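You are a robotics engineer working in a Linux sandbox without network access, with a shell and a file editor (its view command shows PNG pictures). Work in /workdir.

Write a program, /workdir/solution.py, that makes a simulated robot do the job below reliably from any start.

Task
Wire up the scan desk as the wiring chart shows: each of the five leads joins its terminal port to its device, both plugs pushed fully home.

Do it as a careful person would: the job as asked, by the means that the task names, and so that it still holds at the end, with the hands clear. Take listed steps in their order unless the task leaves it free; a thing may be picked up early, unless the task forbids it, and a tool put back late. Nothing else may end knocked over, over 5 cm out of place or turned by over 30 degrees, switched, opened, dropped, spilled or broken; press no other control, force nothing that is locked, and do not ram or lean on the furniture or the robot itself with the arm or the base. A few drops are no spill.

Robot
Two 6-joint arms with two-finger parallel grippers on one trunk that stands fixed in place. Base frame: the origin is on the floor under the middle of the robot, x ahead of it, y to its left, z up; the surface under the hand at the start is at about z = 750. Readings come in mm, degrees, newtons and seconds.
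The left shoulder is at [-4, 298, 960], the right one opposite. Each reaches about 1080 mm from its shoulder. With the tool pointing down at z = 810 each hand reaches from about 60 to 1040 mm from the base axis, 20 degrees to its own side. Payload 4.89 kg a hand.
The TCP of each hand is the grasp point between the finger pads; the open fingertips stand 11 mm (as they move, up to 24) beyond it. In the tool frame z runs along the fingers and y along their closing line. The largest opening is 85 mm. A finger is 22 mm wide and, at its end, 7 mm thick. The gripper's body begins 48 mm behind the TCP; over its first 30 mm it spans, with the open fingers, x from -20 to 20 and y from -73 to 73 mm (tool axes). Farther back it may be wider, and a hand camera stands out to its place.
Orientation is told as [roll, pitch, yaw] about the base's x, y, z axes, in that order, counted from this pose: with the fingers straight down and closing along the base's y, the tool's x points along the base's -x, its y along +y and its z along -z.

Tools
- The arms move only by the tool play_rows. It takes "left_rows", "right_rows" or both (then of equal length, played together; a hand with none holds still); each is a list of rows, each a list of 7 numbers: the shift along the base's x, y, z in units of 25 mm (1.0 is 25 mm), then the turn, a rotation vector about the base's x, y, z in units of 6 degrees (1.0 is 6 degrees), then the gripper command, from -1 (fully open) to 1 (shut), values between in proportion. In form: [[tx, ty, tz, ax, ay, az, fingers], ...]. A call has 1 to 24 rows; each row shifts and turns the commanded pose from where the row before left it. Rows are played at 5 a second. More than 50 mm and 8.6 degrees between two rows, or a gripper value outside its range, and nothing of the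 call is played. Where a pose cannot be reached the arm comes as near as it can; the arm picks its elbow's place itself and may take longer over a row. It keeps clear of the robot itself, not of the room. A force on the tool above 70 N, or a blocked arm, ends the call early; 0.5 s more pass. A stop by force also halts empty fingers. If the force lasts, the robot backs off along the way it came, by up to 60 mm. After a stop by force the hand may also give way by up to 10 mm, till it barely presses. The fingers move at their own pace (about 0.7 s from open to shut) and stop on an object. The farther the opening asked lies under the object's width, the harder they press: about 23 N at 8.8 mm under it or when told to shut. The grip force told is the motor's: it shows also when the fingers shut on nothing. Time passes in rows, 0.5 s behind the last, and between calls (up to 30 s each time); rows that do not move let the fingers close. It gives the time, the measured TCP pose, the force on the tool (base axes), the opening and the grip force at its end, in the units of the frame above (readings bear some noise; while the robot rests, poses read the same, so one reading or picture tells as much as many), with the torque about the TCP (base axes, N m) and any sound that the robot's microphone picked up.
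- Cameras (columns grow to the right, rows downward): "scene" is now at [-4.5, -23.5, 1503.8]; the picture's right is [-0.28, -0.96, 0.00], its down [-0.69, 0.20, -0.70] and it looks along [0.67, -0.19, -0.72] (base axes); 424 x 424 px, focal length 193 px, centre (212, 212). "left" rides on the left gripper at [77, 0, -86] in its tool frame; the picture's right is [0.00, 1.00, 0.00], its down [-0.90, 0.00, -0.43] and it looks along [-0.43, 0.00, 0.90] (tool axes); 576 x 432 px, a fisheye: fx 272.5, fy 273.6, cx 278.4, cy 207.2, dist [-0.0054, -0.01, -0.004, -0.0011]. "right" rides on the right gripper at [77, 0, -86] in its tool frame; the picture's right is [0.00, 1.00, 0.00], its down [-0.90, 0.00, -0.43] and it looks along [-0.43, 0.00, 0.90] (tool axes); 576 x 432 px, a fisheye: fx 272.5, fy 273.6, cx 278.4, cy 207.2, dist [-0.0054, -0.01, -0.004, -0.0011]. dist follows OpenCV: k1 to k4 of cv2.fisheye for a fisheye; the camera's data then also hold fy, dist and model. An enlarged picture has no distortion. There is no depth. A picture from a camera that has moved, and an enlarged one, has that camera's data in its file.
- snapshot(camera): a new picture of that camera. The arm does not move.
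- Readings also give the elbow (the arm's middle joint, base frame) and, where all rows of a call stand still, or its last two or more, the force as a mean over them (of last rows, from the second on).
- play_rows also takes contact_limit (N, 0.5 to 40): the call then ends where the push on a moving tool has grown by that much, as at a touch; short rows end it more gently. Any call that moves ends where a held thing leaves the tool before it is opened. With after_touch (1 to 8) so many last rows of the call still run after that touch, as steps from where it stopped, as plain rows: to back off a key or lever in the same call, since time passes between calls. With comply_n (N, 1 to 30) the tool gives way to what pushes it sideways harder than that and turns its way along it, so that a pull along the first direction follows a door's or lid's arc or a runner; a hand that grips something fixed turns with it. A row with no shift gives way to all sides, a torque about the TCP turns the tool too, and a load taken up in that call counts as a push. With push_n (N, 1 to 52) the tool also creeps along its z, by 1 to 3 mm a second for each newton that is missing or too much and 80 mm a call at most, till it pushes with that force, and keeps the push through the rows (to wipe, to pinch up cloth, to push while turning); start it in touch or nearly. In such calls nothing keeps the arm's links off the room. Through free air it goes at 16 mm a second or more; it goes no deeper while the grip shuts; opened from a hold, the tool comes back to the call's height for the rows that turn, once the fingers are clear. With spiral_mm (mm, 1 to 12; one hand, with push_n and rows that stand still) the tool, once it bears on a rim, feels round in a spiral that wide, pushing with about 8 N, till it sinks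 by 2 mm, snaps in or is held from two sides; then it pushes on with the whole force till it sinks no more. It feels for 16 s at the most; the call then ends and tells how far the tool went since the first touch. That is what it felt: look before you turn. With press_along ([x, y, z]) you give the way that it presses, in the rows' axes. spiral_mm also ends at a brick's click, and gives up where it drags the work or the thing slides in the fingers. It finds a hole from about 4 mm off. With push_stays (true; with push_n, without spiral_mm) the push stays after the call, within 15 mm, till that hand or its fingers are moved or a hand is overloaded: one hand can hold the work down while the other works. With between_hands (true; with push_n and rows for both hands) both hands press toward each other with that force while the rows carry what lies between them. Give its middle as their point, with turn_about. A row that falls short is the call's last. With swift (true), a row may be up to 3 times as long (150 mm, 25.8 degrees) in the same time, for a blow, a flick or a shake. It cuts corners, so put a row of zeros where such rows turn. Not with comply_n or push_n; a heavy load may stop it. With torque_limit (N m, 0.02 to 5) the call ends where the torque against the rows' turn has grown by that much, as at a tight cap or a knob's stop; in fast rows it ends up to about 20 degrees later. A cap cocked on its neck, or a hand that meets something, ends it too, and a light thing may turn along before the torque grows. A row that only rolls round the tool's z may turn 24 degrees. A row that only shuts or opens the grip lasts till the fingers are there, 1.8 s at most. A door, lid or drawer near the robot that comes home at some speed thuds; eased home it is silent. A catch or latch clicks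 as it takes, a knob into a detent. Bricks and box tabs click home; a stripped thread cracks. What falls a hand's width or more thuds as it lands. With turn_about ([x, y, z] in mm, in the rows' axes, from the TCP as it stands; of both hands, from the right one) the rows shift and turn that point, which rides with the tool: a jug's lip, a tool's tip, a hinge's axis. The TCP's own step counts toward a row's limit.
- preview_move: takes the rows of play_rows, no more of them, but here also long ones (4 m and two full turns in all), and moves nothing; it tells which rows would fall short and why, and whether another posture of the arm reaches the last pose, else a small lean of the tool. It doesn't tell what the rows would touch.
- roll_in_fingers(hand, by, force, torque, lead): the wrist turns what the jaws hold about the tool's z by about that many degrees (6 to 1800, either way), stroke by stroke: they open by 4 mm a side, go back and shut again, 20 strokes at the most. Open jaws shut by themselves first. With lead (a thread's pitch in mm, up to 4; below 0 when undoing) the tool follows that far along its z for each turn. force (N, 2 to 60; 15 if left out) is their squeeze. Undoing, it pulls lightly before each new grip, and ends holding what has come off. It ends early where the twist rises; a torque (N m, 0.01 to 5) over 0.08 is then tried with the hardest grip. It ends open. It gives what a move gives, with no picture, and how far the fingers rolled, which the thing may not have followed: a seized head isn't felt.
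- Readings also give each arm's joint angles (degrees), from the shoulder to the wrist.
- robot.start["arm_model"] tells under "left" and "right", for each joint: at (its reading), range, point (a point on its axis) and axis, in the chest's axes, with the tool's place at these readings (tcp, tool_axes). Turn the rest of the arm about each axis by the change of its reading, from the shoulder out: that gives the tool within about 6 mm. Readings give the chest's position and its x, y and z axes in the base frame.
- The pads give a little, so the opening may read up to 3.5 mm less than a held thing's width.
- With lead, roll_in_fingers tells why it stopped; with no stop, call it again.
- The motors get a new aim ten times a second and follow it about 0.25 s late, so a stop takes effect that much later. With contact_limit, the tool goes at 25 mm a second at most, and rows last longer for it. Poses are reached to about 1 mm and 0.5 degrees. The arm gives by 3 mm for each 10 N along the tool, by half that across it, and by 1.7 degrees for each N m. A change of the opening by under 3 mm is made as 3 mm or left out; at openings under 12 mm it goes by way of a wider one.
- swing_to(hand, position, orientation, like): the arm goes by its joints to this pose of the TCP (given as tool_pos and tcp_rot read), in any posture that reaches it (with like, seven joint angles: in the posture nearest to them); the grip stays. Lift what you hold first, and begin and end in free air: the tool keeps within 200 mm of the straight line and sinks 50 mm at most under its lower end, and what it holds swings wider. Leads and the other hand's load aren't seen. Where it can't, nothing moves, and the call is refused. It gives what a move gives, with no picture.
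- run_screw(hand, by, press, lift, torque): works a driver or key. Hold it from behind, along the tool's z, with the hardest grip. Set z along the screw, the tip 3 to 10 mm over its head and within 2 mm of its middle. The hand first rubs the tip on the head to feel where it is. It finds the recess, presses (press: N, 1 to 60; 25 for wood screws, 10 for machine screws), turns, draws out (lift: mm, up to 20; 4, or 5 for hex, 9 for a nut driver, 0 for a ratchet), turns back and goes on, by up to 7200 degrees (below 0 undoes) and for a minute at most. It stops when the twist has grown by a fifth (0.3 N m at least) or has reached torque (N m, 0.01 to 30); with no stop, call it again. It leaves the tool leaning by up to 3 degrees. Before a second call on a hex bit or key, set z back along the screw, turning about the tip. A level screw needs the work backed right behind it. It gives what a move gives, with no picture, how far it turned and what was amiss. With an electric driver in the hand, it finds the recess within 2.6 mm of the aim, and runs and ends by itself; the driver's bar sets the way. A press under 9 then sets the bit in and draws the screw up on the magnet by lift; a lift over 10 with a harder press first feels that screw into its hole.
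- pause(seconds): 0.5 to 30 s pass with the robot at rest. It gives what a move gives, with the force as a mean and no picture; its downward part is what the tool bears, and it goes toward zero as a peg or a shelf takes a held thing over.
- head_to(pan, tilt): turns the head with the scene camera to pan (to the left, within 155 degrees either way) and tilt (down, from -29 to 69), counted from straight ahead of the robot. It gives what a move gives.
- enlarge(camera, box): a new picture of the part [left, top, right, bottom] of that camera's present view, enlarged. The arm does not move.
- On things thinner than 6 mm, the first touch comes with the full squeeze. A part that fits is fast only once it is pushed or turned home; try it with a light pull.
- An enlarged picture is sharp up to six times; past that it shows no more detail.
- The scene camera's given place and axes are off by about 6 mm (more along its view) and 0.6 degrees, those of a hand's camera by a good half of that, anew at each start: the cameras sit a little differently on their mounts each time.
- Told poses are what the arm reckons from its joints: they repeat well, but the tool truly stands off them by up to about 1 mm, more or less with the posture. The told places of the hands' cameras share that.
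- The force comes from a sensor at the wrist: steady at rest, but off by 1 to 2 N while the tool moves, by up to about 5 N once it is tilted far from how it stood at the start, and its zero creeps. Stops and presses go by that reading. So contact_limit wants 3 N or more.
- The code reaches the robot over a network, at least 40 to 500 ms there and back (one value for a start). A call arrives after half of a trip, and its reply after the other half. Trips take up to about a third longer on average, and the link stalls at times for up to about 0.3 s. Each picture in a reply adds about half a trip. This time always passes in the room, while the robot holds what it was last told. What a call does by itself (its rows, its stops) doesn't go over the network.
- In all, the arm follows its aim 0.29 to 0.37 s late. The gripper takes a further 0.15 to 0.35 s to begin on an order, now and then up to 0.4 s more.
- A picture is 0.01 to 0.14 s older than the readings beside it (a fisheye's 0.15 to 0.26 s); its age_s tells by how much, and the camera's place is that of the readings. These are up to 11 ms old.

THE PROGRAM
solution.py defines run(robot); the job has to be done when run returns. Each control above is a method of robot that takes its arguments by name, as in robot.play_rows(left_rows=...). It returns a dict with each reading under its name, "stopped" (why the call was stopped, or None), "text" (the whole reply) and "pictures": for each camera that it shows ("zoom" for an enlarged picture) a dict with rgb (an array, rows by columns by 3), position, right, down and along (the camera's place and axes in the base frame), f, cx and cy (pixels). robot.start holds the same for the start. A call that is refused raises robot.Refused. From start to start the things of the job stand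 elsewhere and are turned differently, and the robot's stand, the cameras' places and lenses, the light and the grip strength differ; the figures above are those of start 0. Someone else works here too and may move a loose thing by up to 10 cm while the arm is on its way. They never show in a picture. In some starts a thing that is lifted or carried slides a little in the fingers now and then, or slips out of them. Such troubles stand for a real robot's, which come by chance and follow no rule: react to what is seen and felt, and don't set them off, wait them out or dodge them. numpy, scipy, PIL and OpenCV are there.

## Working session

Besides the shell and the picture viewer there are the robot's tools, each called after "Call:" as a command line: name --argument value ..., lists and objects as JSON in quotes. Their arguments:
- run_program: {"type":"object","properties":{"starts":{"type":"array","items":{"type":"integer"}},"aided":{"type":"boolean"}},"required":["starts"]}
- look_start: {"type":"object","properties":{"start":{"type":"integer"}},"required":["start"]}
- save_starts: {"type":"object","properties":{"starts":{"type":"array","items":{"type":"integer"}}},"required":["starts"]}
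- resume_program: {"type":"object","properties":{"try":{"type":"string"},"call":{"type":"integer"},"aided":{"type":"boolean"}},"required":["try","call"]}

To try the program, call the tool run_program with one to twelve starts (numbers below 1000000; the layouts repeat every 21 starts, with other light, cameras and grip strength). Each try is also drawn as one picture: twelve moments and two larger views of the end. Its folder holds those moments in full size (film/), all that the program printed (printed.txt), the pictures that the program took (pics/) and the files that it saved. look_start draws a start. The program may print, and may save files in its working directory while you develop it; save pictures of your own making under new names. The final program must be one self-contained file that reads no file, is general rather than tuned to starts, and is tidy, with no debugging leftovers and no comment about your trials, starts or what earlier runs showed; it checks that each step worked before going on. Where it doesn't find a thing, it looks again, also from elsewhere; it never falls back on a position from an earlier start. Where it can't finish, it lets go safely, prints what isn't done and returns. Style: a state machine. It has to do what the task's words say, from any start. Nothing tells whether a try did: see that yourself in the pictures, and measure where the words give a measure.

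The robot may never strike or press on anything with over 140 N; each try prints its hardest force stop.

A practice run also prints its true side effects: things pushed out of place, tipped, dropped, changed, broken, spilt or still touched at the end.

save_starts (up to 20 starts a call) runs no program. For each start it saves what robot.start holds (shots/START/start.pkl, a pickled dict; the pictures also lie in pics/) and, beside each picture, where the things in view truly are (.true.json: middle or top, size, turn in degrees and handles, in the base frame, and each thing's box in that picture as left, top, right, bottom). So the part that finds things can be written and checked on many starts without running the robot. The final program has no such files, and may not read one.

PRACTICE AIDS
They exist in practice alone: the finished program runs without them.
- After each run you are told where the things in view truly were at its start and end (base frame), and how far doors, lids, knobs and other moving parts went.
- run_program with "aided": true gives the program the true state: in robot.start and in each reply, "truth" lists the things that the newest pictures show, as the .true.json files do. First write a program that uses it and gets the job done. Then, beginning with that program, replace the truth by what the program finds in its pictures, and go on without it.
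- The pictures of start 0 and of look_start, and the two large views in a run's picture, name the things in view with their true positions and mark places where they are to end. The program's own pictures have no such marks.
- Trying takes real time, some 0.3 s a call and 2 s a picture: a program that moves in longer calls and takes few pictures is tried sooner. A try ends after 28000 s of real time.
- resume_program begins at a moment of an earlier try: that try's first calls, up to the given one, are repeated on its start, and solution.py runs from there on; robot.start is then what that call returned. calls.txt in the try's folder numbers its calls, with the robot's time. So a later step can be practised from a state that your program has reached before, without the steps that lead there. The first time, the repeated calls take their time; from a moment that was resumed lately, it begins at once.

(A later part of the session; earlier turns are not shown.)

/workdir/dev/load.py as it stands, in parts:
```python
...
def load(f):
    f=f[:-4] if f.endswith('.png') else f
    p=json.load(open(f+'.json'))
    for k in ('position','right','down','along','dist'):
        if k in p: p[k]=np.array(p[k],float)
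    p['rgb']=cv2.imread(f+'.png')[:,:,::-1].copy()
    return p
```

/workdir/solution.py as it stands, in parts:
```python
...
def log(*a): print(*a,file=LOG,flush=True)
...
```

View /workdir/view/t.png

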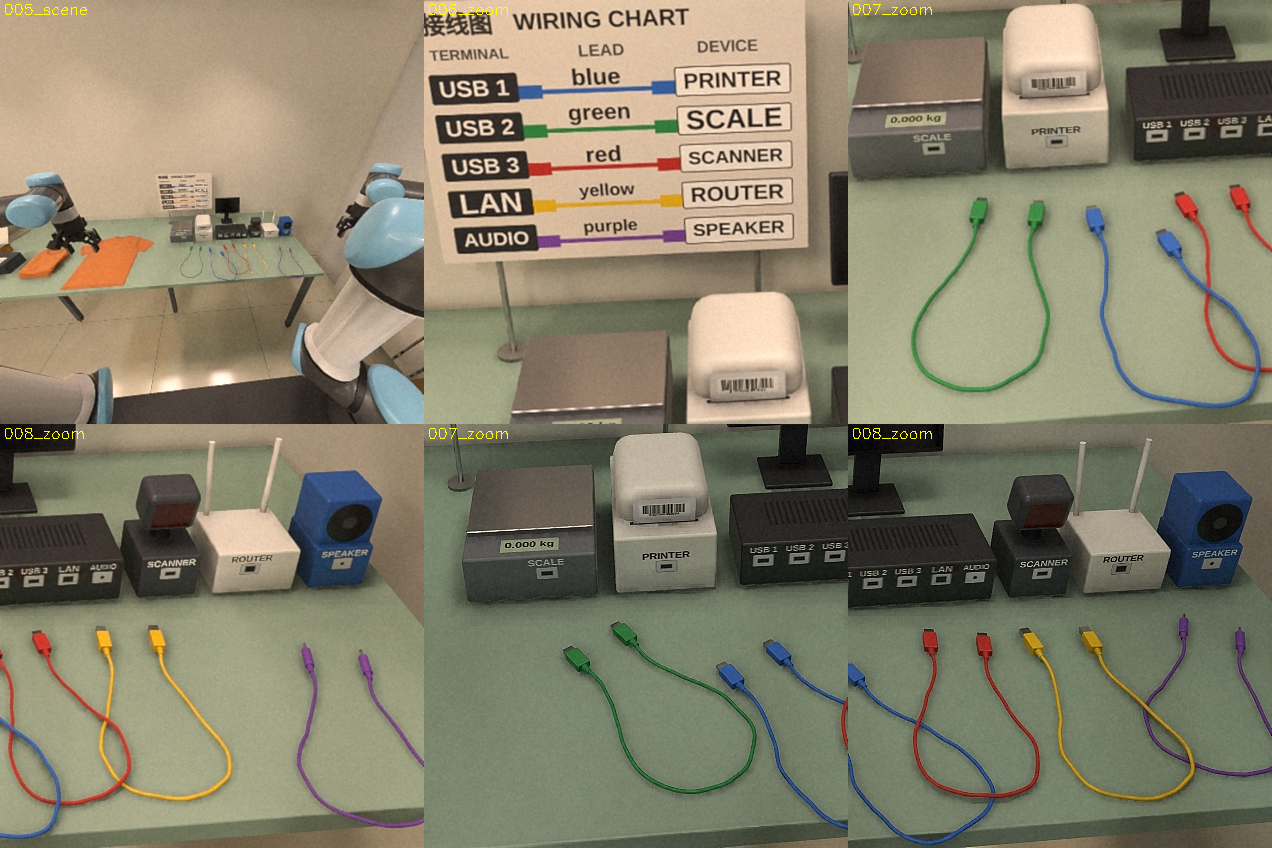

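```bash
mkdir -p /workdir/src && cd /workdir && cat > src/10_head.py <<'E'
"""Wire up the scan desk: read the wiring chart and push each lead's two plugs into their sockets.

Lengths are in mm, angles in degrees, forces in newtons, all in the robot's base frame.
"""
from dataclasses import dataclass, field

import cv2
import numpy as np
from scipy.optimize import least_squares, linear_sum_assignment
from scipy.spatial.transform import Rotation

X, Y, Z = np.eye(3)
DESK_Z = 750.0
LEAD_COUNT = 5
SOCKET_RISE = 44.0      # of a socket's middle over the desk; a first guess, measured later
LABEL_RISE = 15.0       # of a label's middle over its socket
BEZEL = (26.0, 18.0)
DEVICE_RISE = 155.0     # nothing near the devices' fronts is taller
BOOT = 10.0             # length of the sleeve between a plug and its cable
CABLE = 4.0


@dataclass(frozen=True)
class Kind:
    """A kind of plug with its socket. Sizes are (length, width, height), the hole's (width, height)."""
    name: str
    body: tuple
    tip: tuple
    hole: tuple
    round: bool = False


KINDS = (Kind("USB", (28.0, 17.0, 10.0), (9.0, 12.0, 4.5), (13.3, 5.8)),
         Kind("LAN", (29.0, 15.0, 13.0), (12.0, 11.7, 8.0), (13.1, 9.2)),
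         Kind("audio", (30.0, 11.0, 11.0), (12.0, 3.5, 3.5), (4.8, 4.8), True))


class Trouble(Exception):
    """A step did not work; the text says what was seen or felt."""


E
cat > src/20_view.py <<'E'
# ---------------------------------------------------------------- geometry and pictures

def turn(roll=0.0, pitch=0.0, yaw=0.0):
    return Rotation.from_euler("xyz", [roll, pitch, yaw], degrees=True).as_matrix()


def tool_axes(roll=0.0, pitch=0.0, yaw=0.0):
    return turn(roll, pitch, yaw) @ np.diag([-1.0, 1.0, -1.0])


def wrap(angle):
    return (angle + 180.0) % 360.0 - 180.0


def heading_of(direction):
    return float(np.degrees(np.arctan2(direction[1], direction[0])))


def grid(middle, across, down, size, step):
    """The points of a raster on a plane, size = (width, height) around its middle."""
    a, b = (np.arange(-round(s / step / 2), round(s / step / 2) + 1) * step for s in size)
    return middle + a[None, :, None] * across + b[:, None, None] * down


def peak(score):
    """The best value of a score map and its place, from the map's middle, to a fraction of a cell."""
    _, best, _, (u, v) = cv2.minMaxLoc(score)
    place = np.array([u, v], float)
    for axis, line in enumerate((score[v, max(u - 1, 0):u + 2], score[max(v - 1, 0):v + 2, u])):
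        if len(line) < 3:
            return -1.0, np.zeros(2)
        place[axis] += 0.5 * (line[0] - line[2]) / min(line[0] - 2 * line[1] + line[2], -1e-9)
    return best, place - (np.array(score.shape[::-1]) - 1) / 2


class View:
    """A picture with its camera. A hand camera's told place is corrected by its measured mount."""

    def __init__(self, picture, tool=None):
        self.rgb = picture["rgb"]
        self.told_position = np.array(picture["position"], float)
        self.told_axes = np.array([picture[key] for key in ("right", "down", "along")], float)
        self.position, self.axes = self.told_position, self.told_axes
        self.focal = np.array([picture["f"], picture.get("fy") or picture["f"]], float)
        self.centre = np.array([picture["cx"], picture["cy"]], float)
        self.fisheye = picture.get("model") == "fisheye"
        self.size = np.array(self.rgb.shape[1::-1])
        self.tool = tool
        self.desk_colour = None
        self._hsv = None

    def mounted(self, mount):
        """Apply a mount error: shift (mm) and rotation vector (degrees) in the tool's axes."""
        self.position = self.told_position + self.tool @ mount[:3]
        self.axes = self.told_axes @ Rotation.from_rotvec(self.tool @ mount[3:], degrees=True).as_matrix().T
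        return self

    def project(self, points):
        local = (np.asarray(points, float) - self.position) @ self.axes.T
        flat, depth = local[..., :2], local[..., 2:]
        if self.fisheye:
            radius = np.linalg.norm(flat, axis=-1, keepdims=True) + 1e-9
            return self.centre + self.focal * flat / radius * np.arctan2(radius, depth)
        return self.centre + self.focal * flat / np.maximum(depth, 1e-3)

    def rays(self, pixels):
        flat = (np.asarray(pixels, float) - self.centre) / self.focal
        return np.concatenate([flat, np.ones_like(flat[..., :1])], -1) @ self.axes

    def on_plane(self, pixels, point, normal):
        rays = self.rays(pixels)
        return self.position + rays * (((point - self.position) @ normal) / (rays @ normal))[..., None]

    def shows(self, points, border=0.0):
        pixels = self.project(points)
        return np.all((pixels >= border) & (pixels <= self.size - 1 - border), -1)

    def scale(self, point):
        """Millimetres to a pixel at this point."""
        return float((point - self.position) @ self.axes[2] / self.focal[0])

    def sample(self, points, image=None):
        """The picture, or an image of its size, at a two-dimensional array of points."""
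        pixels = self.project(points).astype(np.float32)
        return cv2.remap(self.rgb if image is None else image, pixels[..., 0], pixels[..., 1], cv2.INTER_LINEAR)

    def median_colour(self, points):
        return np.median(self.sample(points)[self.shows(points)], axis=0)

    def hsv(self):
        """Hue, saturation and value, with the colours balanced so that the desk is grey."""
        if self._hsv is None:
            gains = (self.desk_colour.mean() / self.desk_colour / 255).astype(np.float32)
            smooth = cv2.GaussianBlur(self.rgb.astype(np.float32), (0, 0), 0.7)
            self._hsv = cv2.split(cv2.cvtColor(smooth * gains, cv2.COLOR_RGB2HSV))
        return self._hsv

    def coloured(self, hues):
        """For each pixel, how surely (0 to 1) it has one of these strong colours."""
        hue, saturation, value = self.hsv()
        off = np.min([np.abs(wrap(hue - h)) for h in hues], axis=0)
        return (np.clip((saturation - 0.33) / 0.2, 0, 1) * np.clip((24 - off) / 8, 0, 1)
                * np.clip((value * saturation - 0.05) / 0.05, 0, 1)).astype(np.float32)


E
cat > src/30_sockets.py <<'E'
# ---------------------------------------------------------------- sockets and the chart

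@dataclass(eq=False)
class Socket:
    place: np.ndarray
    kind: Kind = None
    label: np.ndarray = None
    filled: bool = False


def socket_pattern(kind, size, step, blur):
    """The light plate of a socket with its dark hole, as seen from the front."""
    points = np.abs(grid(np.zeros(3), X, Y, size, step)[..., :2])
    half = np.array(kind.hole) / 2
    inside = half[0] - np.linalg.norm(points, axis=-1) if kind.round else np.min(half - points, -1)
    return (1 / (1 + np.exp(np.clip(inside / blur, -20, 20)))).astype(np.float32)


def front_patch(view, middle, inward, size, step):
    """A head-on, grey picture of a piece of the devices' fronts, in which coloured glints are dark."""
    grey = view.rgb.min(axis=2).astype(np.float32)
    excess = step / view.scale(middle)
    if excess > 1.5:
        grey = cv2.GaussianBlur(grey, (0, 0), excess / 2.5)
    return view.sample(grid(middle, np.cross(inward, Z), -Z, size, step), grey)


def socket_candidates(view):
    """Places that look like a socket, as (score, place), taking them to be at the usual height."""
    height = np.array([0.0, 0.0, DESK_Z + SOCKET_RISE])
    middle = view.on_plane(view.size / 2, height, Z)
    found = []
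    for x in np.arange(760.0, 1100.0, 60.0):
        centre, size = np.array([x, middle[1], height[2]]), (700, 66)
        points = grid(centre, -Y, -Z, size, 1.0)
        patch = front_patch(view, centre, X, size, 1.0)
        inner = (BEZEL[0] - 4, BEZEL[1] - 4)
        score = np.max([cv2.matchTemplate(patch, socket_pattern(kind, inner, 1.0, 0.6), cv2.TM_CCOEFF_NORMED)
                        for kind in KINDS], axis=0)
        left, top = int(inner[0] // 2), int(inner[1] // 2)
        for v, u in np.argwhere((score > 0.55) & (score == cv2.dilate(score, np.ones((9, 9))))):
            point = points[v + top, u + left]
            if view.shows(point, 14):
                found.append((float(score[v, u]), view.on_plane(view.project(point), height, Z)))
    return found


def socket_row(views):
    """The sockets from left to right: the best straight row among all that looks like one."""
    found = []
    for score, place in sorted((c for view in views for c in socket_candidates(view)), key=lambda c: -c[0]):
        if all(np.linalg.norm(place - other) > 9 for _, other in found):
            found.append((score, place))
    scores, places = np.array([c[0] for c in found]), np.array([c[1] for c in found])
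    best, row = 0.0, []
    for i, j in zip(*np.triu_indices(min(len(found), 25), 1)):
        along = places[j] - places[i]
        if abs(along[1]) < max(150, 4 * abs(along[0])):
            continue
        near = []
        for k in np.flatnonzero(np.abs((places - places[i]) @ np.cross(along, Z)) < 4 * np.linalg.norm(along)):
            if len(near) < 2 * LEAD_COUNT and all(abs(places[k, 1] - places[n, 1]) > BEZEL[0] for n in near):
                near.append(k)
        if scores[near].sum() > best:
            best, row = scores[near].sum(), near
    return [Socket(place) for place in sorted(places[row], key=lambda p: -p[1])]


def match_socket(view, place, inward, kinds, reach, size=(BEZEL[0] - 3, BEZEL[1] - 3)):
    """The socket within reach of a place, as (score, its place on the same plane, its kind)."""
    step = 0.2 if reach < 8 else 0.4
    patch = np.log(front_patch(view, place, inward, np.array(size) + 2 * reach, step) + 20)
    best = (-1.0, place, None)
    for kind in kinds:
        pattern = socket_pattern(kind, size, step, max(0.15, 0.5 * view.scale(place)))
        score, shift = peak(cv2.matchTemplate(patch, pattern, cv2.TM_CCOEFF_NORMED))
        if score > best[0]:
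            best = (score, place + step * (shift[0] * np.cross(inward, Z) - shift[1] * Z), kind)
    return best


def chart_bars(view):
    """The chart's coloured bars from top to bottom, as (left end, right end, hue), or none."""
    hue, saturation, value = view.hsv()
    strength = saturation * value
    reach = 2 * int(view.focal[0] / 130) + 1
    thin = strength - cv2.morphologyEx(strength, cv2.MORPH_OPEN, np.ones((reach, 1), np.uint8))
    count, labels, boxes, _ = cv2.connectedComponentsWithStats(((thin > 0.07) & (saturation > 0.3)).astype(np.uint8))
    bars = []
    for index in range(1, count):
        left, _, width, height, _ = boxes[index]
        if width > view.focal[0] / 20 and width > 4 * height:
            v, u = np.nonzero(labels == index)
            line = np.polyfit(u, v, 1)
            ends = [np.array([x, np.polyval(line, x)]) for x in (left - 0.5, left + width - 0.5)]
            mean = np.sum(strength[v, u] ** 4 * np.exp(1j * np.radians(hue[v, u])))
            bars.append((*ends, float(np.degrees(np.angle(mean)))))
    for left, right, _ in bars:
        length = right[0] - left[0]
        stack = [bar for bar in bars if abs(bar[0][0] - left[0]) + abs(bar[1][0] - right[0]) < 0.35 * length
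                 and abs(bar[0][1] - left[1]) < 1.3 * length]
        hues = np.sort([bar[2] % 360 for bar in stack])
        if len(stack) == LEAD_COUNT and np.diff(hues, append=hues[0] + 360).min() > 15:
            return sorted(stack, key=lambda bar: bar[0][1])
    return []


def chart_label(view, bars, row, side):
    """The word in the box at one end of a bar (side 0 is left), upright and cut close, ink bright."""
    start, end = bars[row][1 - side], bars[row][side]
    down = (bars[-1][side] - bars[0][side]) / (len(bars) - 1)
    along = np.linspace(0.0, 0.85, 255)[::2 * side - 1]
    pixels = (end + along[None, :, None] * (end - start) + np.linspace(-0.5, 0.5, 75)[:, None, None] * down)
    pixels = pixels.astype(np.float32)
    grey = cv2.remap(view.rgb.mean(axis=2).astype(np.float32), pixels[..., 0], pixels[..., 1], cv2.INTER_CUBIC)
    near = grey[22:53, :150] if side else grey[22:53, -150:]
    low, high = np.percentile(near, [5, 95])
    ink = np.clip((grey - low) / (high - low), 0, 1)
    if side:
        ink = 1 - ink
    _, _, boxes, middles = cv2.connectedComponentsWithStats((ink > 0.55).astype(np.uint8))
    letters = np.array([box[:4] for box, middle in zip(boxes[1:], middles[1:])
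                        if 14 < box[3] < 45 and abs(middle[1] - 37) < 13 and box[4] > 70
                        and box[0] > 4 and box[0] + box[2] < 251]).reshape(-1, 4)
    if len(letters) == 0:
        raise Trouble("a word of the chart can't be made out")
    (left, top), (right, bottom) = letters[:, :2].min(0), (letters[:, :2] + letters[:, 2:]).max(0)
    return ink[max(top - 3, 0):bottom + 3, max(left - 3, 0):right + 3].astype(np.float32)


def socket_label(view, place, inward):
    return front_patch(view, place + LABEL_RISE * Z, inward, (76, 16), 0.4)


def likeness(word, label):
    """How well a word of the chart matches the middle of a socket's label, in either polarity."""
    best = 0.0
    for width in range(50, label.shape[1] - 24, 3):
        margin = (label.shape[1] - width) // 2 - 8
        for stretch in (0.8, 0.9, 1.0, 1.12, 1.25):
            height = round(width * word.shape[0] / word.shape[1] * stretch)
            if 15 <= height <= label.shape[0] - 4:
                pattern = cv2.resize(word, (width, height), interpolation=cv2.INTER_AREA)
                score = cv2.matchTemplate(label[:, margin:-margin], pattern, cv2.TM_CCOEFF_NORMED)
                best = max(best, float(np.abs(score).max()))
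    return best


E
cat > dev/build.py <<'E'
import glob,sys,re
mode=sys.argv[1] if len(sys.argv)>1 else 'lib'
s=''.join(open(f).read() for f in sorted(glob.glob('/workdir/src/*.py')))
if mode=='final':
    s=''.join(l for l in s.splitlines(True) if not l.rstrip().endswith('# DBG'))
    open('/workdir/solution.py','w').write(s)
else:
    s+='\n'+open('/workdir/dev/dbg.py').read()
    open('/workdir/dev/sol.py','w').write(s)
    if mode!='lib':
        if mode!='dev': s+='\n'+open(mode).read()
        open('/workdir/solution.py','w').write(s)
E
cat > dev/dbg.py <<'E'
_LOG=None
def dbg(*a):
    global _LOG
    if _LOG is None: _LOG=open('log.txt','w')
    f=lambda v:('['+' '.join('%.1f'%x for x in np.ravel(v))+']' if isinstance(v,np.ndarray) else '%.2f'%v if isinstance(v,(float,np.floating)) else str(v))
    print(*map(f,a),file=_LOG,flush=True)
E
python dev/build.py && cat > dev/t1.py <<'E'
import sys,time; sys.path.insert(0,'/workdir/dev')
from sol import *; from load import load
np.set_printoptions(precision=2,suppress=True,linewidth=200)
out=[]
for s in range(12):
    d=f'/workdir/runs/005_start{s}/pics/'
    vs=[View(load(d+n)) for n in('007_zoom','008_zoom')]; ch=View(load(d+'006_zoom'))
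    t=time.time(); row=socket_row(vs); t=time.time()-t
    P=np.array([r.place for r in row])
    desk=vs[0].median_colour(grid(np.array([750,-100,750.]),X,Y,(250,400),5))
    for v in vs+[ch]: v.desk_colour=desk
    bars=chart_bars(ch)
    print(s,len(row),'%.1fs'%t,P[[0,-1],0].round(),(P[:,1]-P[2,1]).round(),np.round([b[2] for b in bars]))
    if len(bars)==5 and len(row)==10:
        W=[chart_label(ch,bars,r,k) for r in range(5) for k in(0,1)]
        L=[socket_label(next(v for v in vs if v.shows(r.place,30)),r.place,X) for r in row]
        M=np.array([[likeness(w,l) for l in L] for w in W]); a,b=linear_sum_assignment(-M)
        M2=M.copy(); M2[a,b]=0
        print('   ',b,M[a,b].min().round(2),(M[a,b]-M2.max(1)).round(2))
        out.append(np.hstack([cv2.resize(w,(120,24))*255 for w in W])); out.append(np.hstack([cv2.resize(L[i],(120,24)) for i in b]))
cv2.imwrite('/workdir/view/t.png',np.vstack(out))
E
python dev/t1.py
```

```text
0 10 0.1s [908. 902.] [ 263.  119.    0.  -44.  -89. -133. -177. -266. -372. -494.] [-136.  135.    1.   40.  -83.]
    [2 1 3 0 4 7 5 8 6 9] 0.37 [ 0.06 -0.22 -0.01  0.37  0.02  0.3   0.13  0.23  0.27  0.22]
1 10 0.1s [888. 902.] [ 261.  118.    0.  -45.  -90. -135. -180. -270. -377. -504.] [-136.  134.    1.   39.  -82.]
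    [2 1 3 0 4 7 5 8 6 9] 0.72 [0.05 0.22 0.   0.31 0.01 0.31 0.17 0.26 0.28 0.25]
2 10 0.1s [930. 926.] [ 267.  121.    0.  -45.  -91. -135. -180. -271. -379. -503.] [-136.  133.    2.   40.  -82.]
    [2 1 3 0 4 7 5 8 6 9] 0.71 [0.03 0.12 0.02 0.38 0.03 0.32 0.13 0.27 0.28 0.25]
3 10 0.1s [919. 921.] [ 264.  119.    0.  -45.  -90. -135. -180. -270. -378. -504.] [-136.  133.    1.   40.  -81.]
    [2 1 3 0 4 7 5 8 6 9] 0.69 [0.04 0.13 0.03 0.3  0.01 0.31 0.18 0.28 0.24 0.25]
4 10 0.1s [920. 918.] [ 263.  119.    0.  -45.  -90. -135. -179. -269. -375. -500.] [-136.  136.    1.   39.  -83.]
    [2 1 3 0 4 7 5 8 6 9] 0.49 [ 0.02 -0.13  0.03  0.34  0.01  0.3   0.18  0.25  0.25  0.27]
5 10 0.1s [919. 923.] [ 266.  120.    0.  -45.  -90. -135. -180. -271. -378. -504.] [-136.  138.    0.   38.  -84.]
    [2 1 3 0 4 7 5 8 6 9] 0.69 [ 0.06  0.09  0.03  0.33 -0.    0.33  0.14  0.28  0.27  0.31]
6 10 0.1s [917. 916.] [ 268.  122.    0.  -46.  -92. -137. -182. -274. -383. -511.] [-137.  135.    1.   39.  -83.]
    [2 1 3 0 4 7 5 8 6 9] 0.4 [ 0.07 -0.21  0.    0.35  0.01  0.29  0.18  0.28  0.28  0.26]
7 10 0.1s [915. 920.] [ 261.  118.    0.  -45.  -89. -133. -178. -266. -372. -495.] [-136.  137.    1.   39.  -83.]
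    [2 1 3 0 4 7 5 8 6 9] 0.64 [ 0.05 -0.    0.03  0.32  0.02  0.31  0.13  0.28  0.27  0.31]
8 10 0.1s [926. 909.] [ 268.  121.    0.  -46.  -91. -137. -182. -273. -381. -506.] [-136.  137.    0.   38.  -84.]
    [2 1 3 0 4 7 5 8 6 9] 0.41 [ 0.02 -0.2   0.02  0.27  0.04  0.31  0.17  0.23  0.28  0.3 ]
9 10 0.1s [926. 943.] [ 268.  122.    0.  -46.  -93. -139. -185. -277. -389. -519.] [-135.  136.    1.   38.  -82.]
    [2 1 3 0 4 7 5 8 6 9] 0.63 [ 0.05  0.04  0.06  0.3  -0.01  0.27  0.15  0.22  0.27  0.35]
10 10 0.1s [936. 930.] [ 270.  122.    0.  -46.  -91. -137. -182. -273. -381. -506.] [-136.  137.    0.   38.  -82.]
    [2 1 3 0 4 7 5 8 6 9] 0.43 [ 0.03 -0.18  0.01  0.39  0.04  0.32  0.17  0.24  0.3   0.28]
11 10 0.1s [926. 932.] [ 267.  121.    0.  -45.  -90. -136. -182. -272. -380. -506.] [-136.  135.    1.   39.  -83.]
    [2 1 3 0 4 7 5 8 6 9] 0.65 [0.03 0.02 0.01 0.35 0.03 0.29 0.17 0.27 0.26 0.22][ WARN:0@59.428] global loadsave.cpp:1063 imwrite_ Unsupported depth image for selected encoder is fallbacked to CV_8U.
```

View /workdir/view/t.png

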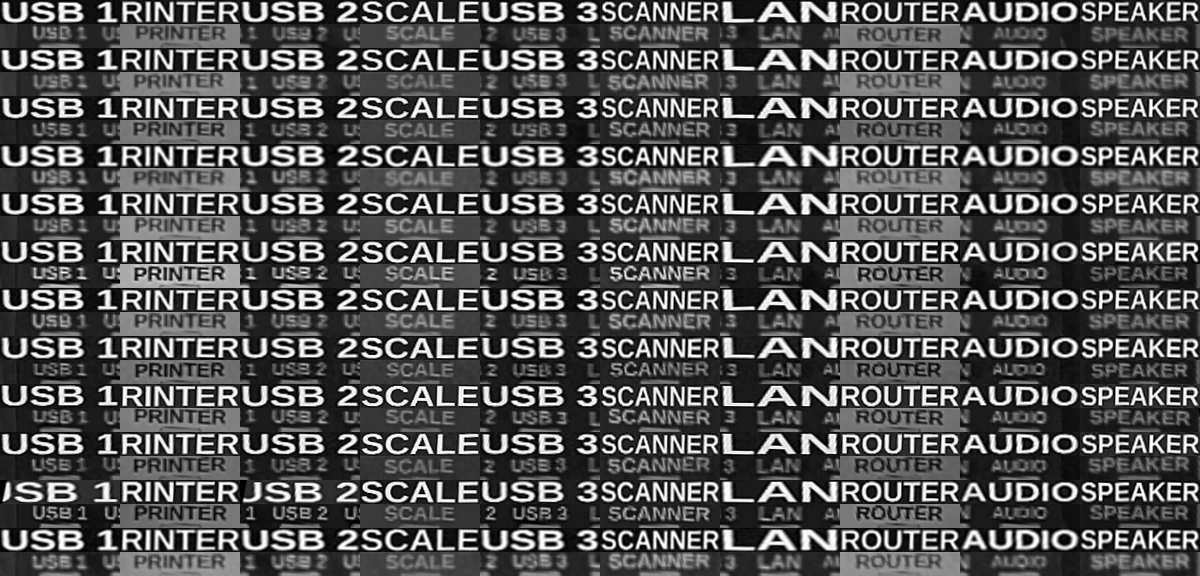

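```bash
cd /workdir && cat > dev/t2.py <<'E'
import sys,time; sys.path.insert(0,'/workdir/dev')
from sol import *; from load import load
out=[]
for s in (0,4,10):
    d=f'/workdir/runs/005_start{s}/pics/'
    v=View(load(d+'007_zoom')); view=View(load(d+'006_zoom'))
    view.desk_colour=v.median_colour(grid(np.array([750,-100,750.]),X,Y,(250,400),5))
    bars=chart_bars(view)
    for side in (0,1):
        r=[]
        for row in range(5):
            start, end = bars[row][1 - side], bars[row][side]
            down = (bars[-1][side] - bars[0][side]) / (len(bars) - 1)
            along = np.linspace(0.0, 0.85, 255)[::2 * side - 1]
            pixels = (end + along[None, :, None] * (end - start) + np.linspace(-0.5, 0.5, 75)[:, None, None] * down).astype(np.float32)
            r.append(cv2.remap(view.rgb, pixels[..., 0], pixels[..., 1], cv2.INTER_CUBIC)[...,::-1])
        out.append(np.hstack(r))
cv2.imwrite('/workdir/view/t.png',np.vstack(out))
E
python dev/t2.py
```

```text
(no output)
```

View /workdir/view/t.png

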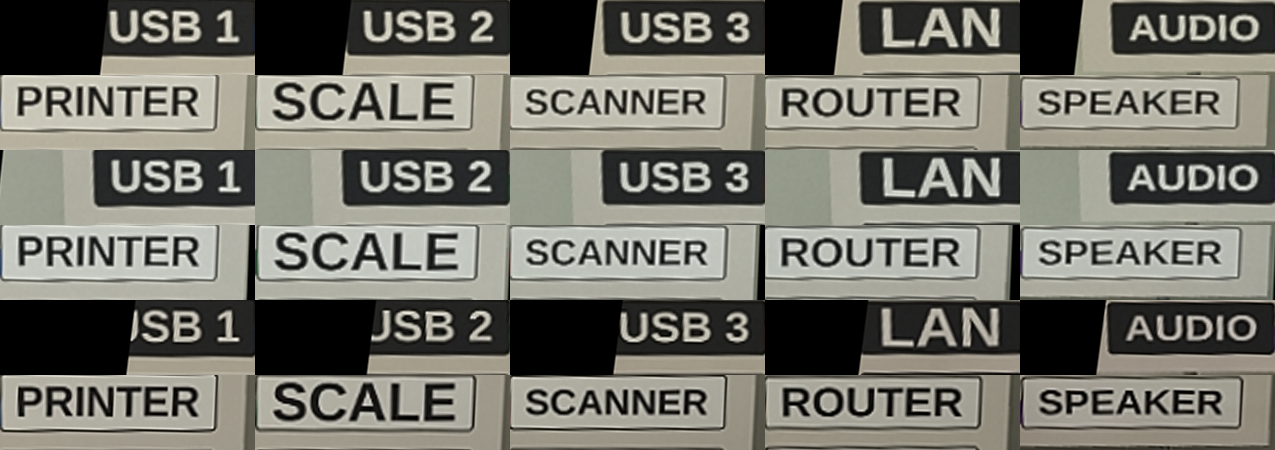

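```bash
cd /workdir && python - <<'E'
s=open('src/30_sockets.py').read()
s=s.replace("np.linspace(-0.5, 0.5, 75)","np.linspace(-0.62, 0.38, 75)")
s=s.replace('''    _, _, boxes, middles = cv2.connectedComponentsWithStats((ink > 0.55).astype(np.uint8))
    letters = np.array([box[:4] for box, middle in zip(boxes[1:], middles[1:])
                        if 14 < box[3] < 45 and abs(middle[1] - 37) < 13 and box[4] > 70
''','''    boxes = cv2.connectedComponentsWithStats((ink > 0.55).astype(np.uint8))[2]
    letters = np.array([box[:4] for box in boxes[1:]
                        if 14 < box[3] < 46 and abs(box[1] + box[3] / 2 - 37) < 13 and box[2] > 6 and box[4] > 70
''')
s=s.replace('''def socket_candidates(view):
    """Places that look like a socket, as (score, place), taking them to be at the usual height."""''','''def socket_candidates(view, depths):
    """Places that look like a socket, as (score, place), taking them to be at the usual height."""''')
s=s.replace("for x in np.arange(760.0, 1100.0, 60.0):","for x in depths:")
s=s.replace('''    for score, place in sorted((c for view in views for c in socket_candidates(view)), key=lambda c: -c[0]):
''','''    depths = np.arange(760.0, 1100.0, 60.0)
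    for score, place in sorted((c for view in views for c in socket_candidates(view, depths)), key=lambda c: -c[0]):
''')
s=s.replace('''def chart_bars(view):''','''def first_sightings(view, sockets):
    """Pair the roughly known sockets with what a hand's camera shows, allowing them one common shift."""
    places = np.array([socket.place for socket in sockets])
    found = socket_candidates(view, places[:, 0].mean() + np.array([-20.0, 0.0, 20.0]))
    best, pairs = 0.0, {}
    for shift in (place - known for _, place in found for known in places):
        if np.linalg.norm(shift) < 55:
            near = {index: (score, place) for score, place in sorted(found, key=lambda c: c[0])
                    for index in np.flatnonzero(np.linalg.norm(places + shift - place, axis=1) < 9)}
            total = sum(score ** 3 for score, _ in near.values()) - np.linalg.norm(shift) / 300
            if total > best:
                best, pairs = total, near
    return [(index, view.project(place)) for index, (_, place) in pairs.items()]


def adjust(shots, places, mounts):
    """Find the sockets' places and the hand cameras' mount errors that explain all sightings.

    shots is a list of (arm's index, view, [(socket's index, pixel)]). Returns also each sighting's error.
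    """
    def unpack(values):
        return values[:places.size].reshape(-1, 3), values[places.size:].reshape(-1, 6)

    def errors(values):
        where, mount = unpack(values)
        return np.concatenate([(view.mounted(mount[arm]).project(where[index]) - pixel) * view.scale(where[index])
                               for arm, view, sightings in shots for index, pixel in sightings])

    def residuals(values):
        where, mount = unpack(values)
        off_line = where[:, 0] - np.polyval(np.polyfit(where[:, 1], where[:, 0], 1), where[:, 1])
        return np.concatenate([errors(values) / 0.4, (mount / [4, 4, 4, 0.4, 0.4, 0.4]).ravel(), off_line / 0.7,
                               (where[:, 2] - where[:, 2].mean()) / 0.7, (where - places).ravel() / 100])

    fit = least_squares(residuals, np.concatenate([places.ravel(), mounts.ravel()]), loss="soft_l1", xtol=1e-6)
    return *unpack(fit.x), np.linalg.norm(errors(fit.x).reshape(-1, 2), axis=1)


def chart_bars(view):''')
open('src/30_sockets.py','w').write(s)
E
cat > src/50_arm.py <<'E'
# ---------------------------------------------------------------- the arms

def enlarge(robot, camera, whole, points):
    """An enlarged picture around some points; whole is the camera's present full view."""
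    pixels = whole.project(points).reshape(-1, 2)
    side = int(np.clip(np.ptp(pixels, axis=0).max(), whole.size.min() / 6, whole.size.min()))
    corner = np.clip((pixels.min(0) + pixels.max(0) - side) / 2, 0, whole.size - side).astype(int)
    box = [int(value) for value in (*corner, *(corner + side))]
    return robot.enlarge(camera=camera, box=box)["pictures"]["zoom"]


class Arm:
    """One arm with its gripper and camera. It keeps track of the pose that it was last told."""

    FULLY_OPEN = 85.0
    REACH = 895.0           # of the wrist from the arm's base, seen from above
    WRIST_BEHIND = 242.0

    def __init__(self, robot, side):
        self.robot, self.side, self.reading = robot, side, robot.start
        self.outward = 1.0 if side == "left" else -1.0
        self.base = np.array([60.0, 420.0 * self.outward])
        self.aim, self.aim_axes = self.position, self.axes
        self.opening = self.FULLY_OPEN
        self.mount = np.zeros(6)
        self.desk_colour = None
        self.heard = []
        self.whole = View(robot.start["pictures"][side])
        self.lens = self.axes.T @ (self.whole.position - self.position)
        self.lens_axes = self.whole.axes @ self.axes

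    @property
    def position(self):
        return np.array(self.reading[self.side + "_tool_pos"], float)

    @property
    def axes(self):
        return tool_axes(*self.reading[self.side + "_tcp_rot"])

    @property
    def force(self):
        return np.array(self.reading[self.side + "_wrist_force"], float)

    @property
    def width(self):
        return float(self.reading[self.side + "_width"])

    def reaches(self, position, axes):
        return np.linalg.norm((position - self.WRIST_BEHIND * axes[:, 2])[:2] - self.base) < self.REACH

    def play(self, steps, **options):
        """Play steps of (shift, rotation vector). Returns why they were stopped, or None."""
        fingers = 1 - 2 * self.opening / self.FULLY_OPEN
        for first in range(0, len(steps), 24):
            batch = steps[first:first + 24]
            rows = [[*map(float, shift / 25), *map(float, twist / 6), float(fingers)] for shift, twist in batch]
            self.reading = self.robot.play_rows(**{self.side + "_rows": rows}, **options)
            self.heard += [line for line in self.reading["text"].splitlines() if line.startswith("heard")]
            for shift, twist in batch:
                self.aim = self.aim + shift
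                self.aim_axes = Rotation.from_rotvec(twist, degrees=True).as_matrix() @ self.aim_axes
            dbg_play(self, len(batch), options)  # DBG
            if self.reading["stopped"]:
                self.aim, self.aim_axes = self.position, self.axes
                return self.reading["stopped"]
        return None

    def steps_to(self, poses, pace):
        steps, position, axes = [], self.aim, self.aim_axes
        for next_position, next_axes in poses:
            shift = next_position - position
            twist = Rotation.from_matrix(next_axes @ axes.T).as_rotvec(degrees=True)
            count = int(np.ceil(max(np.linalg.norm(shift) / pace, np.linalg.norm(twist) / 8) - 1e-3))
            steps += [(shift / count, twist / count) for _ in range(count)]
            position, axes = next_position, next_axes
        return steps

    def move(self, *poses, pace=45.0, rest=0):
        """Go through poses in free air, then stand still for some rows."""
        stopped = self.play(self.steps_to(poses, pace) + [(np.zeros(3), np.zeros(3))] * rest)
        if stopped:
            raise Trouble(f"the {self.side} arm was stopped: {stopped}")
        if np.linalg.norm(self.position - self.aim) > 12:
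            self.aim, self.aim_axes = self.position, self.axes
            raise Trouble(f"the {self.side} arm fell short of its aim")

    def shift(self, offset, pace=45.0, rest=0):
        self.move((self.aim + offset, self.aim_axes), pace=pace, rest=rest)

    def feel(self, offset, limit, pace=3.0):
        """Go slowly until something pushes back. True if it did."""
        return bool(self.play(self.steps_to([(self.aim + offset, self.aim_axes)], pace), contact_limit=limit))

    def grip(self, opening):
        self.opening = opening
        self.play([(np.zeros(3), np.zeros(3))] * 2)

    def viewpoint(self, target, axes, distance, lean):
        """The pose from which the camera sees a target, lean degrees from the tool's z toward the fingers."""
        sight = axes @ [-np.sin(np.radians(lean)), 0.0, np.cos(np.radians(lean))]
        return target - distance * sight - axes @ self.lens, axes

    def look(self, points):
        """An enlarged picture that shows these points."""
        self.whole.position = self.position + self.axes @ (self.lens + self.mount[:3])
        self.whole.axes = self.lens_axes @ self.axes.T
        view = View(enlarge(self.robot, self.side, self.whole, points), self.axes).mounted(self.mount)
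        view.desk_colour = self.desk_colour
        dbg_view(view)  # DBG
        return view


E
cat > src/60_job.py <<'E'
# ---------------------------------------------------------------- the job

class Job:
    """The state machine. Each state is a method that returns the next state."""

    HEAD_POSES = ((-8, 35), (-22, 33), (8, 37))
    STRIPS = (140.0, -200.0, -540.0)
    CALIBRATION_TURNS = ((45, 0), (22, 35), (22, -35), (8, 0))      # the tool's (tilt, yaw)

    def __init__(self, robot):
        self.robot = robot
        self.arms = (Arm(robot, "left"), Arm(robot, "right"))
        self.scene = None
        self.desk_colour = None
        self.sockets, self.leads = [], []
        self.inward = X
        self.chart = None
        self.retries = 0

    # -- helpers

    def park(self, arm):
        home = np.array([450.0, 480.0 if arm.side == "left" else -750.0, 1100.0])
        if np.linalg.norm(arm.aim - home) > 15:
            arm.opening = Arm.FULLY_OPEN
            arm.move((home, tool_axes()))

    def turn_head(self, attempt):
        pan, tilt = self.HEAD_POSES[attempt % len(self.HEAD_POSES)]
        self.robot.head_to(pan=pan, tilt=tilt)
        self.scene = View(self.robot.snapshot(camera="scene")["pictures"]["scene"])

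    def scene_view(self, points):
        view = View(enlarge(self.robot, "scene", self.scene, points))
        view.desk_colour = self.desk_colour
        dbg_view(view)  # DBG
        return view

    def desk_views(self):
        return [self.scene_view(grid(np.array([780.0, y, DESK_Z + 20]), X, Y, (400, 400), 200))
                for y in self.STRIPS]

    # -- states

    def survey(self):
        """Find the row of sockets and the chart with the head's camera."""
        for arm in self.arms:
            self.park(arm)
        self.turn_head(self.retries)
        views = self.desk_views()
        self.sockets = socket_row(views)
        if len(self.sockets) < 2 * LEAD_COUNT:
            raise Trouble(f"only {len(self.sockets)} sockets are seen")
        middle = np.mean([socket.place for socket in self.sockets], axis=0)
        self.desk_colour = views[1].median_colour(grid(middle - [160, 0, SOCKET_RISE], X, Y, (200, 300), 5))
        for y in (0.0, -400.0, 400.0):
            wide = self.scene_view(grid(np.array([middle[0] + 200, y, DESK_Z + 250]), Y, Z, (800, 400), 200))
            bars = chart_bars(wide)
            if bars:
                left, right = (np.mean([bar[side] for bar in bars], axis=0) for side in (0, 1))
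                frame = np.array([left - 0.95 * (right - left), right + 0.95 * (right - left)])
                close = self.scene_view(wide.position + 1000 * wide.rays(frame))
                bars = chart_bars(close)
                if bars:
                    self.chart = [(bar[2], [chart_label(close, bars, row, side) for side in (0, 1)])
                                  for row, bar in enumerate(bars)]
                    return self.measure
        raise Trouble("the wiring chart is not seen")

    def measure(self):
        """See the sockets from several sides with both hands, which also shows how their cameras sit."""
        places = np.array([socket.place for socket in self.sockets])
        shots = []
        for index, arm in enumerate(self.arms):
            own = [place for place in places if arm.reaches(place - 40 * X, tool_axes(0, -20, 0))]
            stops = np.linspace(own[0], own[-1], max(len(own) - 1, 5))[::int(-arm.outward) * -1]
            for count, target in enumerate(stops):
                for tilt, yaw in np.roll(self.CALIBRATION_TURNS, -count, axis=0):
                    pose = arm.viewpoint(target, tool_axes(0, -tilt, yaw), 260, 30 - 0.4 * tilt)
                    if arm.reaches(*pose):
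                        arm.move(pose, rest=3)
                        view = arm.look(grid(target, pose[1][:, 1], Z, (260, 20), 10))
                        shots.append((index, view, first_sightings(view, self.sockets)))
                        if arm.desk_colour is None:
                            desk = grid(target - [90, 0, SOCKET_RISE], X, Y, (100, 200), 5)
                            arm.desk_colour = view.median_colour(desk)
                        break
            self.park(arm)
        dbg_keep("shots", shots, self.sockets, self.chart)  # DBG
        return None


E
cat >> dev/dbg.py <<'E'
import pickle
_N=[0]
def dbg_play(arm,n,options):
    r=arm.reading
    ex=[l for l in r['text'].split('\n') if not l.startswith(('time','left_','right_','chest','head','left joints','right joints','stopped'))]
    dbg('    .',r['time'],arm.side[0],n,'p',arm.position,'e',arm.position-arm.aim,'F',arm.force,'w',arm.width,(r['stopped'] or '')[:110],*ex)
def dbg_view(view):
    _N[0]+=1
def dbg_keep(name,*things):
    def plain(x):
        if isinstance(x,View): return {'View':{k:v for k,v in x.__dict__.items() if k!='_hsv'}}
        if isinstance(x,Socket): return x.place
        if isinstance(x,(list,tuple)): return [plain(y) for y in x]
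        return x
    pickle.dump(plain(things),open(name+'.pkl','wb'))
def dbg_load(f):
    def back(x):
        if isinstance(x,dict) and 'View' in x:
            v=View.__new__(View); v.__dict__.update(x['View']); v._hsv=None; return v
        if isinstance(x,list): return [back(y) for y in x]
        return x
    return back(pickle.load(open(f,'rb')))
E
cat > dev/x1.py <<'E'
def run(robot):
    job=Job(robot)
    job.survey(); dbg([s.place.round() for s in job.sockets]); job.measure()
    # close looks at the plugs, aimed by the truth
    t=robot.snapshot(camera='scene')['truth']
    pl=[x for x in t if x['name'].endswith('plug')]
    pl.sort(key=lambda x:-x['centre'][1])
    keep=[]
    for k,p in enumerate(pl):
        if k not in (0,1,2,5,6,8): continue
        arm=job.arms[0 if k==0 else 1]
        if k==1: job.park(job.arms[0])
        c=np.array(p['centre'],float); hd=p['yaw']+90; vs=[]
        for roll,tilt,d,half in ((0,10,290,130),(-18,12,190,55),(18,12,190,55)):
            pose=arm.viewpoint(c,tool_axes(roll,-tilt,0),d,8)
            arm.move(pose,rest=3); vs.append(arm.look(grid(c,X,Y,(2*half,2*half),half)))
        keep.append((p,arm.side,vs))
    dbg_keep('plugs',keep)
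E
python dev/build.py dev/x1.py && python dev/t1.py 2>&1 | grep '^   '
```

```text
    [2 1 3 0 4 7 5 8 6 9] 0.69 [ 0.06  0.34 -0.01  0.38  0.03  0.29  0.13  0.24  0.26  0.21]
    [2 1 3 0 4 7 5 8 6 9] 0.72 [0.05 0.35 0.01 0.31 0.01 0.31 0.17 0.26 0.28 0.23]
    [2 1 3 0 4 7 5 8 6 9] 0.7 [0.02 0.32 0.02 0.38 0.03 0.32 0.13 0.27 0.28 0.25]
    [2 1 3 0 4 7 5 8 6 9] 0.69 [0.04 0.3  0.03 0.3  0.01 0.31 0.18 0.27 0.24 0.25]
    [2 1 3 0 4 7 5 8 6 9] 0.68 [0.03 0.34 0.04 0.34 0.01 0.29 0.18 0.25 0.26 0.24]
    [2 1 3 0 4 7 5 8 6 9] 0.69 [0.06 0.36 0.03 0.33 0.   0.33 0.14 0.28 0.27 0.31]
    [2 1 3 0 4 7 5 8 6 9] 0.68 [0.08 0.34 0.   0.35 0.01 0.3  0.18 0.28 0.26 0.25]
    [2 1 3 0 4 7 5 8 6 9] 0.69 [0.05 0.33 0.03 0.33 0.01 0.31 0.13 0.28 0.27 0.31]
    [2 1 3 0 4 7 5 8 6 9] 0.66 [0.01 0.33 0.02 0.27 0.04 0.31 0.17 0.24 0.27 0.3 ]
    [2 1 3 0 4 7 5 8 6 9] 0.68 [ 0.05  0.37  0.05  0.31 -0.01  0.27  0.16  0.21  0.27  0.35]
    [2 1 3 0 4 7 5 8 6 9] 0.7 [0.03 0.33 0.02 0.38 0.03 0.32 0.18 0.24 0.29 0.28]
    [2 1 3 0 4 7 5 8 6 9] 0.35 [ 0.03  0.34  0.01  0.35  0.03  0.28  0.17  0.28  0.25 -0.03]
```

Call:
run_program --starts '[0,12,15,18]' --aided true

```text
start 0: the program crashed; ended at 8 s after 10 calls; force stops 0; side effects: none; picture: runs/011_start0/film.png
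truly, at the start (base frame, mm): green lead middle [646.0, -17.0, 752.0]; green plug middle [785.0, 14.0, 755.0], turned -91.0 degrees; green plug middle [784.0, -52.0, 755.0], turned -91.0 degrees; blue lead middle [724.0, -22.0, 756.0]; blue plug middle [869.0, -18.0, 755.0], turned -102.0 degrees; blue plug middle [856.0, -83.0, 755.0], turned -102.0 degrees; red lead middle [721.0, -179.0, 752.0]; red plug middle [860.0, -212.0, 755.0], turned -117.0 degrees; red plug middle [830.0, -271.0, 755.0], turned -117.0 degrees; yellow lead middle [704.0, -471.0, 752.0]; yellow plug middle [786.0, -364.0, 756.0], turned -60.0 degrees; yellow plug middle [845.0, -412.0, 756.0], turned -52.0 degrees; purple lead middle [699.0, -504.0, 754.0]; purple plug middle [844.0, -505.0, 756.0], turned -105.0 degrees; purple plug middle [828.0, -574.0, 755.0], turned -103.0 degrees
truly, at the end (base frame, mm): green lead middle [646.0, -17.0, 752.0]; green plug middle [785.0, 14.0, 755.0], turned -91.0 degrees; green plug middle [784.0, -52.0, 755.0], turned -91.0 degrees; blue lead middle [724.0, -22.0, 756.0]; blue plug middle [869.0, -18.0, 755.0], turned -102.0 degrees; blue plug middle [856.0, -83.0, 755.0], turned -102.0 degrees; red lead middle [721.0, -179.0, 752.0]; red plug middle [860.0, -212.0, 755.0], turned -117.0 degrees; red plug middle [830.0, -271.0, 755.0], turned -117.0 degrees; yellow lead middle [704.0, -471.0, 752.0]; yellow plug middle [786.0, -364.0, 756.0], turned -60.0 degrees; yellow plug middle [845.0, -412.0, 756.0], turned -52.0 degrees; purple lead middle [699.0, -504.0, 754.0]; purple plug middle [844.0, -505.0, 756.0], turned -105.0 degrees; purple plug middle [828.0, -574.0, 755.0], turned -103.0 degrees
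Traceback (most recent call last):
  File "solution.py", line 570, in run
    job.survey(); dbg([s.place.round() for s in job.sockets]); job.measure()
    ~~~~~~~~~~^^
  File "solution.py", line 513, in survey
    raise Trouble("the wiring chart is not seen")
<run_path>.Trouble: the wiring chart is not seen

start 12: the program crashed; ended at 12 s after 10 calls; force stops 0; side effects: none; picture: runs/011_start12/film.png
truly, at the start (base frame, mm): green lead middle [697.0, 90.0, 752.0]; green plug middle [839.0, 87.0, 755.0], turned -104.0 degrees; green plug middle [823.0, 23.0, 755.0], turned -105.0 degrees; blue lead middle [714.0, -82.0, 752.0]; blue plug middle [851.0, -118.0, 755.0], turned -118.0 degrees; blue plug middle [820.0, -177.0, 755.0], turned -118.0 degrees; red lead middle [727.0, -283.0, 753.0]; red plug middle [865.0, -322.0, 755.0], turned -93.0 degrees; yellow lead middle [733.0, -413.0, 752.0]; yellow plug middle [872.0, -374.0, 756.0], turned -94.0 degrees; yellow plug middle [873.0, -440.0, 756.0], turned -89.0 degrees; purple lead middle [683.0, -630.0, 752.0]; purple plug middle [787.0, -529.0, 755.0], turned -59.0 degrees; purple plug middle [821.0, -586.0, 755.0], turned -59.0 degrees
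truly, at the end (base frame, mm): green lead middle [697.0, 90.0, 752.0]; green plug middle [839.0, 87.0, 755.0], turned -104.0 degrees; green plug middle [823.0, 23.0, 755.0], turned -105.0 degrees; blue lead middle [714.0, -82.0, 752.0]; blue plug middle [851.0, -118.0, 755.0], turned -118.0 degrees; blue plug middle [820.0, -177.0, 755.0], turned -118.0 degrees; red lead middle [727.0, -283.0, 753.0]; red plug middle [867.0, -257.0, 755.0], turned -92.0 degrees; red plug middle [865.0, -322.0, 755.0], turned -93.0 degrees; yellow lead middle [733.0, -413.0, 752.0]; yellow plug middle [872.0, -374.0, 756.0], turned -94.0 degrees; yellow plug middle [873.0, -440.0, 756.0], turned -89.0 degrees; purple lead middle [683.0, -630.0, 752.0]; purple plug middle [787.0, -529.0, 755.0], turned -59.0 degrees; purple plug middle [821.0, -586.0, 755.0], turned -59.0 degrees
Traceback (most recent call last):
  File "solution.py", line 570, in run
    job.survey(); dbg([s.place.round() for s in job.sockets]); job.measure()
    ~~~~~~~~~~^^
  File "solution.py", line 513, in survey
    raise Trouble("the wiring chart is not seen")
<run_path>.Trouble: the wiring chart is not seen

start 15: the program crashed; ended at 11 s after 10 calls; force stops 0; side effects: none; picture: runs/011_start15/film.png
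truly, at the start (base frame, mm): green lead middle [678.0, 90.0, 752.0]; green plug middle [816.0, 53.0, 755.0], turned -118.0 degrees; green plug middle [784.0, -5.0, 755.0], turned -118.0 degrees; blue lead middle [645.0, -74.0, 752.0]; blue plug middle [785.0, -96.0, 755.0], turned -112.0 degrees; blue plug middle [760.0, -157.0, 755.0], turned -112.0 degrees; red lead middle [728.0, -111.0, 754.0]; red plug middle [868.0, -129.0, 755.0], turned -108.0 degrees; yellow lead middle [636.0, -305.0, 752.0]; yellow plug middle [779.0, -287.0, 756.0], turned -96.0 degrees; yellow plug middle [771.0, -353.0, 756.0], turned -96.0 degrees; purple lead middle [660.0, -506.0, 752.0]; purple plug middle [799.0, -465.0, 755.0], turned -87.0 degrees; purple plug middle [803.0, -530.0, 755.0], turned -87.0 degrees
truly, at the end (base frame, mm): green lead middle [678.0, 90.0, 752.0]; green plug middle [816.0, 53.0, 755.0], turned -118.0 degrees; green plug middle [784.0, -5.0, 755.0], turned -118.0 degrees; blue lead middle [645.0, -74.0, 752.0]; blue plug middle [785.0, -96.0, 755.0], turned -112.0 degrees; blue plug middle [760.0, -157.0, 755.0], turned -112.0 degrees; red lead middle [728.0, -111.0, 754.0]; red plug middle [868.0, -129.0, 755.0], turned -108.0 degrees; red plug middle [848.0, -192.0, 755.0], turned -108.0 degrees; yellow lead middle [636.0, -305.0, 752.0]; yellow plug middle [779.0, -287.0, 756.0], turned -96.0 degrees; yellow plug middle [771.0, -353.0, 756.0], turned -96.0 degrees; purple lead middle [660.0, -506.0, 752.0]; purple plug middle [799.0, -465.0, 755.0], turned -87.0 degrees; purple plug middle [803.0, -530.0, 755.0], turned -87.0 degrees
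Traceback (most recent call last):
  File "solution.py", line 570, in run
    job.survey(); dbg([s.place.round() for s in job.sockets]); job.measure()
    ~~~~~~~~~~^^
  File "solution.py", line 513, in survey
    raise Trouble("the wiring chart is not seen")
<run_path>.Trouble: the wiring chart is not seen

start 18: the program crashed; ended at 11 s after 10 calls; force stops 0; side effects: none; picture: runs/011_start18/film.png
truly, at the start (base frame, mm): green lead middle [582.0, -9.0, 746.0]; green plug middle [712.0, 47.0, 755.0], turned -80.0 degrees; green plug middle [723.0, -18.0, 755.0], turned -80.0 degrees; blue lead middle [665.0, -188.0, 753.0]; blue plug middle [764.0, -84.0, 755.0], turned -62.0 degrees; blue plug middle [796.0, -141.0, 755.0], turned -62.0 degrees; red lead middle [695.0, -314.0, 755.0]; red plug middle [811.0, -230.0, 755.0], turned -67.0 degrees; red plug middle [836.0, -291.0, 755.0], turned -69.0 degrees; yellow lead middle [673.0, -345.0, 754.0]; yellow plug middle [821.0, -385.0, 757.0], turned -107.0 degrees; yellow plug middle [776.0, -425.0, 756.0], turned -117.0 degrees; purple lead middle [638.0, -568.0, 752.0]; purple plug middle [782.0, -578.0, 755.0], turned -107.0 degrees; purple plug middle [763.0, -641.0, 755.0], turned -107.0 degrees
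truly, at the end (base frame, mm): green lead middle [582.0, -9.0, 746.0]; green plug middle [712.0, 47.0, 755.0], turned -80.0 degrees; green plug middle [723.0, -18.0, 755.0], turned -80.0 degrees; blue lead middle [665.0, -188.0, 753.0]; blue plug middle [764.0, -84.0, 755.0], turned -62.0 degrees; blue plug middle [796.0, -141.0, 755.0], turned -62.0 degrees; red lead middle [695.0, -314.0, 755.0]; red plug middle [811.0, -230.0, 755.0], turned -67.0 degrees; red plug middle [836.0, -291.0, 755.0], turned -69.0 degrees; yellow lead middle [673.0, -345.0, 754.0]; yellow plug middle [821.0, -385.0, 757.0], turned -107.0 degrees; yellow plug middle [776.0, -425.0, 756.0], turned -117.0 degrees; purple lead middle [638.0, -568.0, 752.0]; purple plug middle [782.0, -578.0, 755.0], turned -107.0 degrees; purple plug middle [763.0, -641.0, 755.0], turned -107.0 degrees
Traceback (most recent call last):
  File "solution.py", line 570, in run
    job.survey(); dbg([s.place.round() for s in job.sockets]); job.measure()
    ~~~~~~~~~~^^
  File "solution.py", line 513, in survey
    raise Trouble("the wiring chart is not seen")
<run_path>.Trouble: the wiring chart is not seen
```

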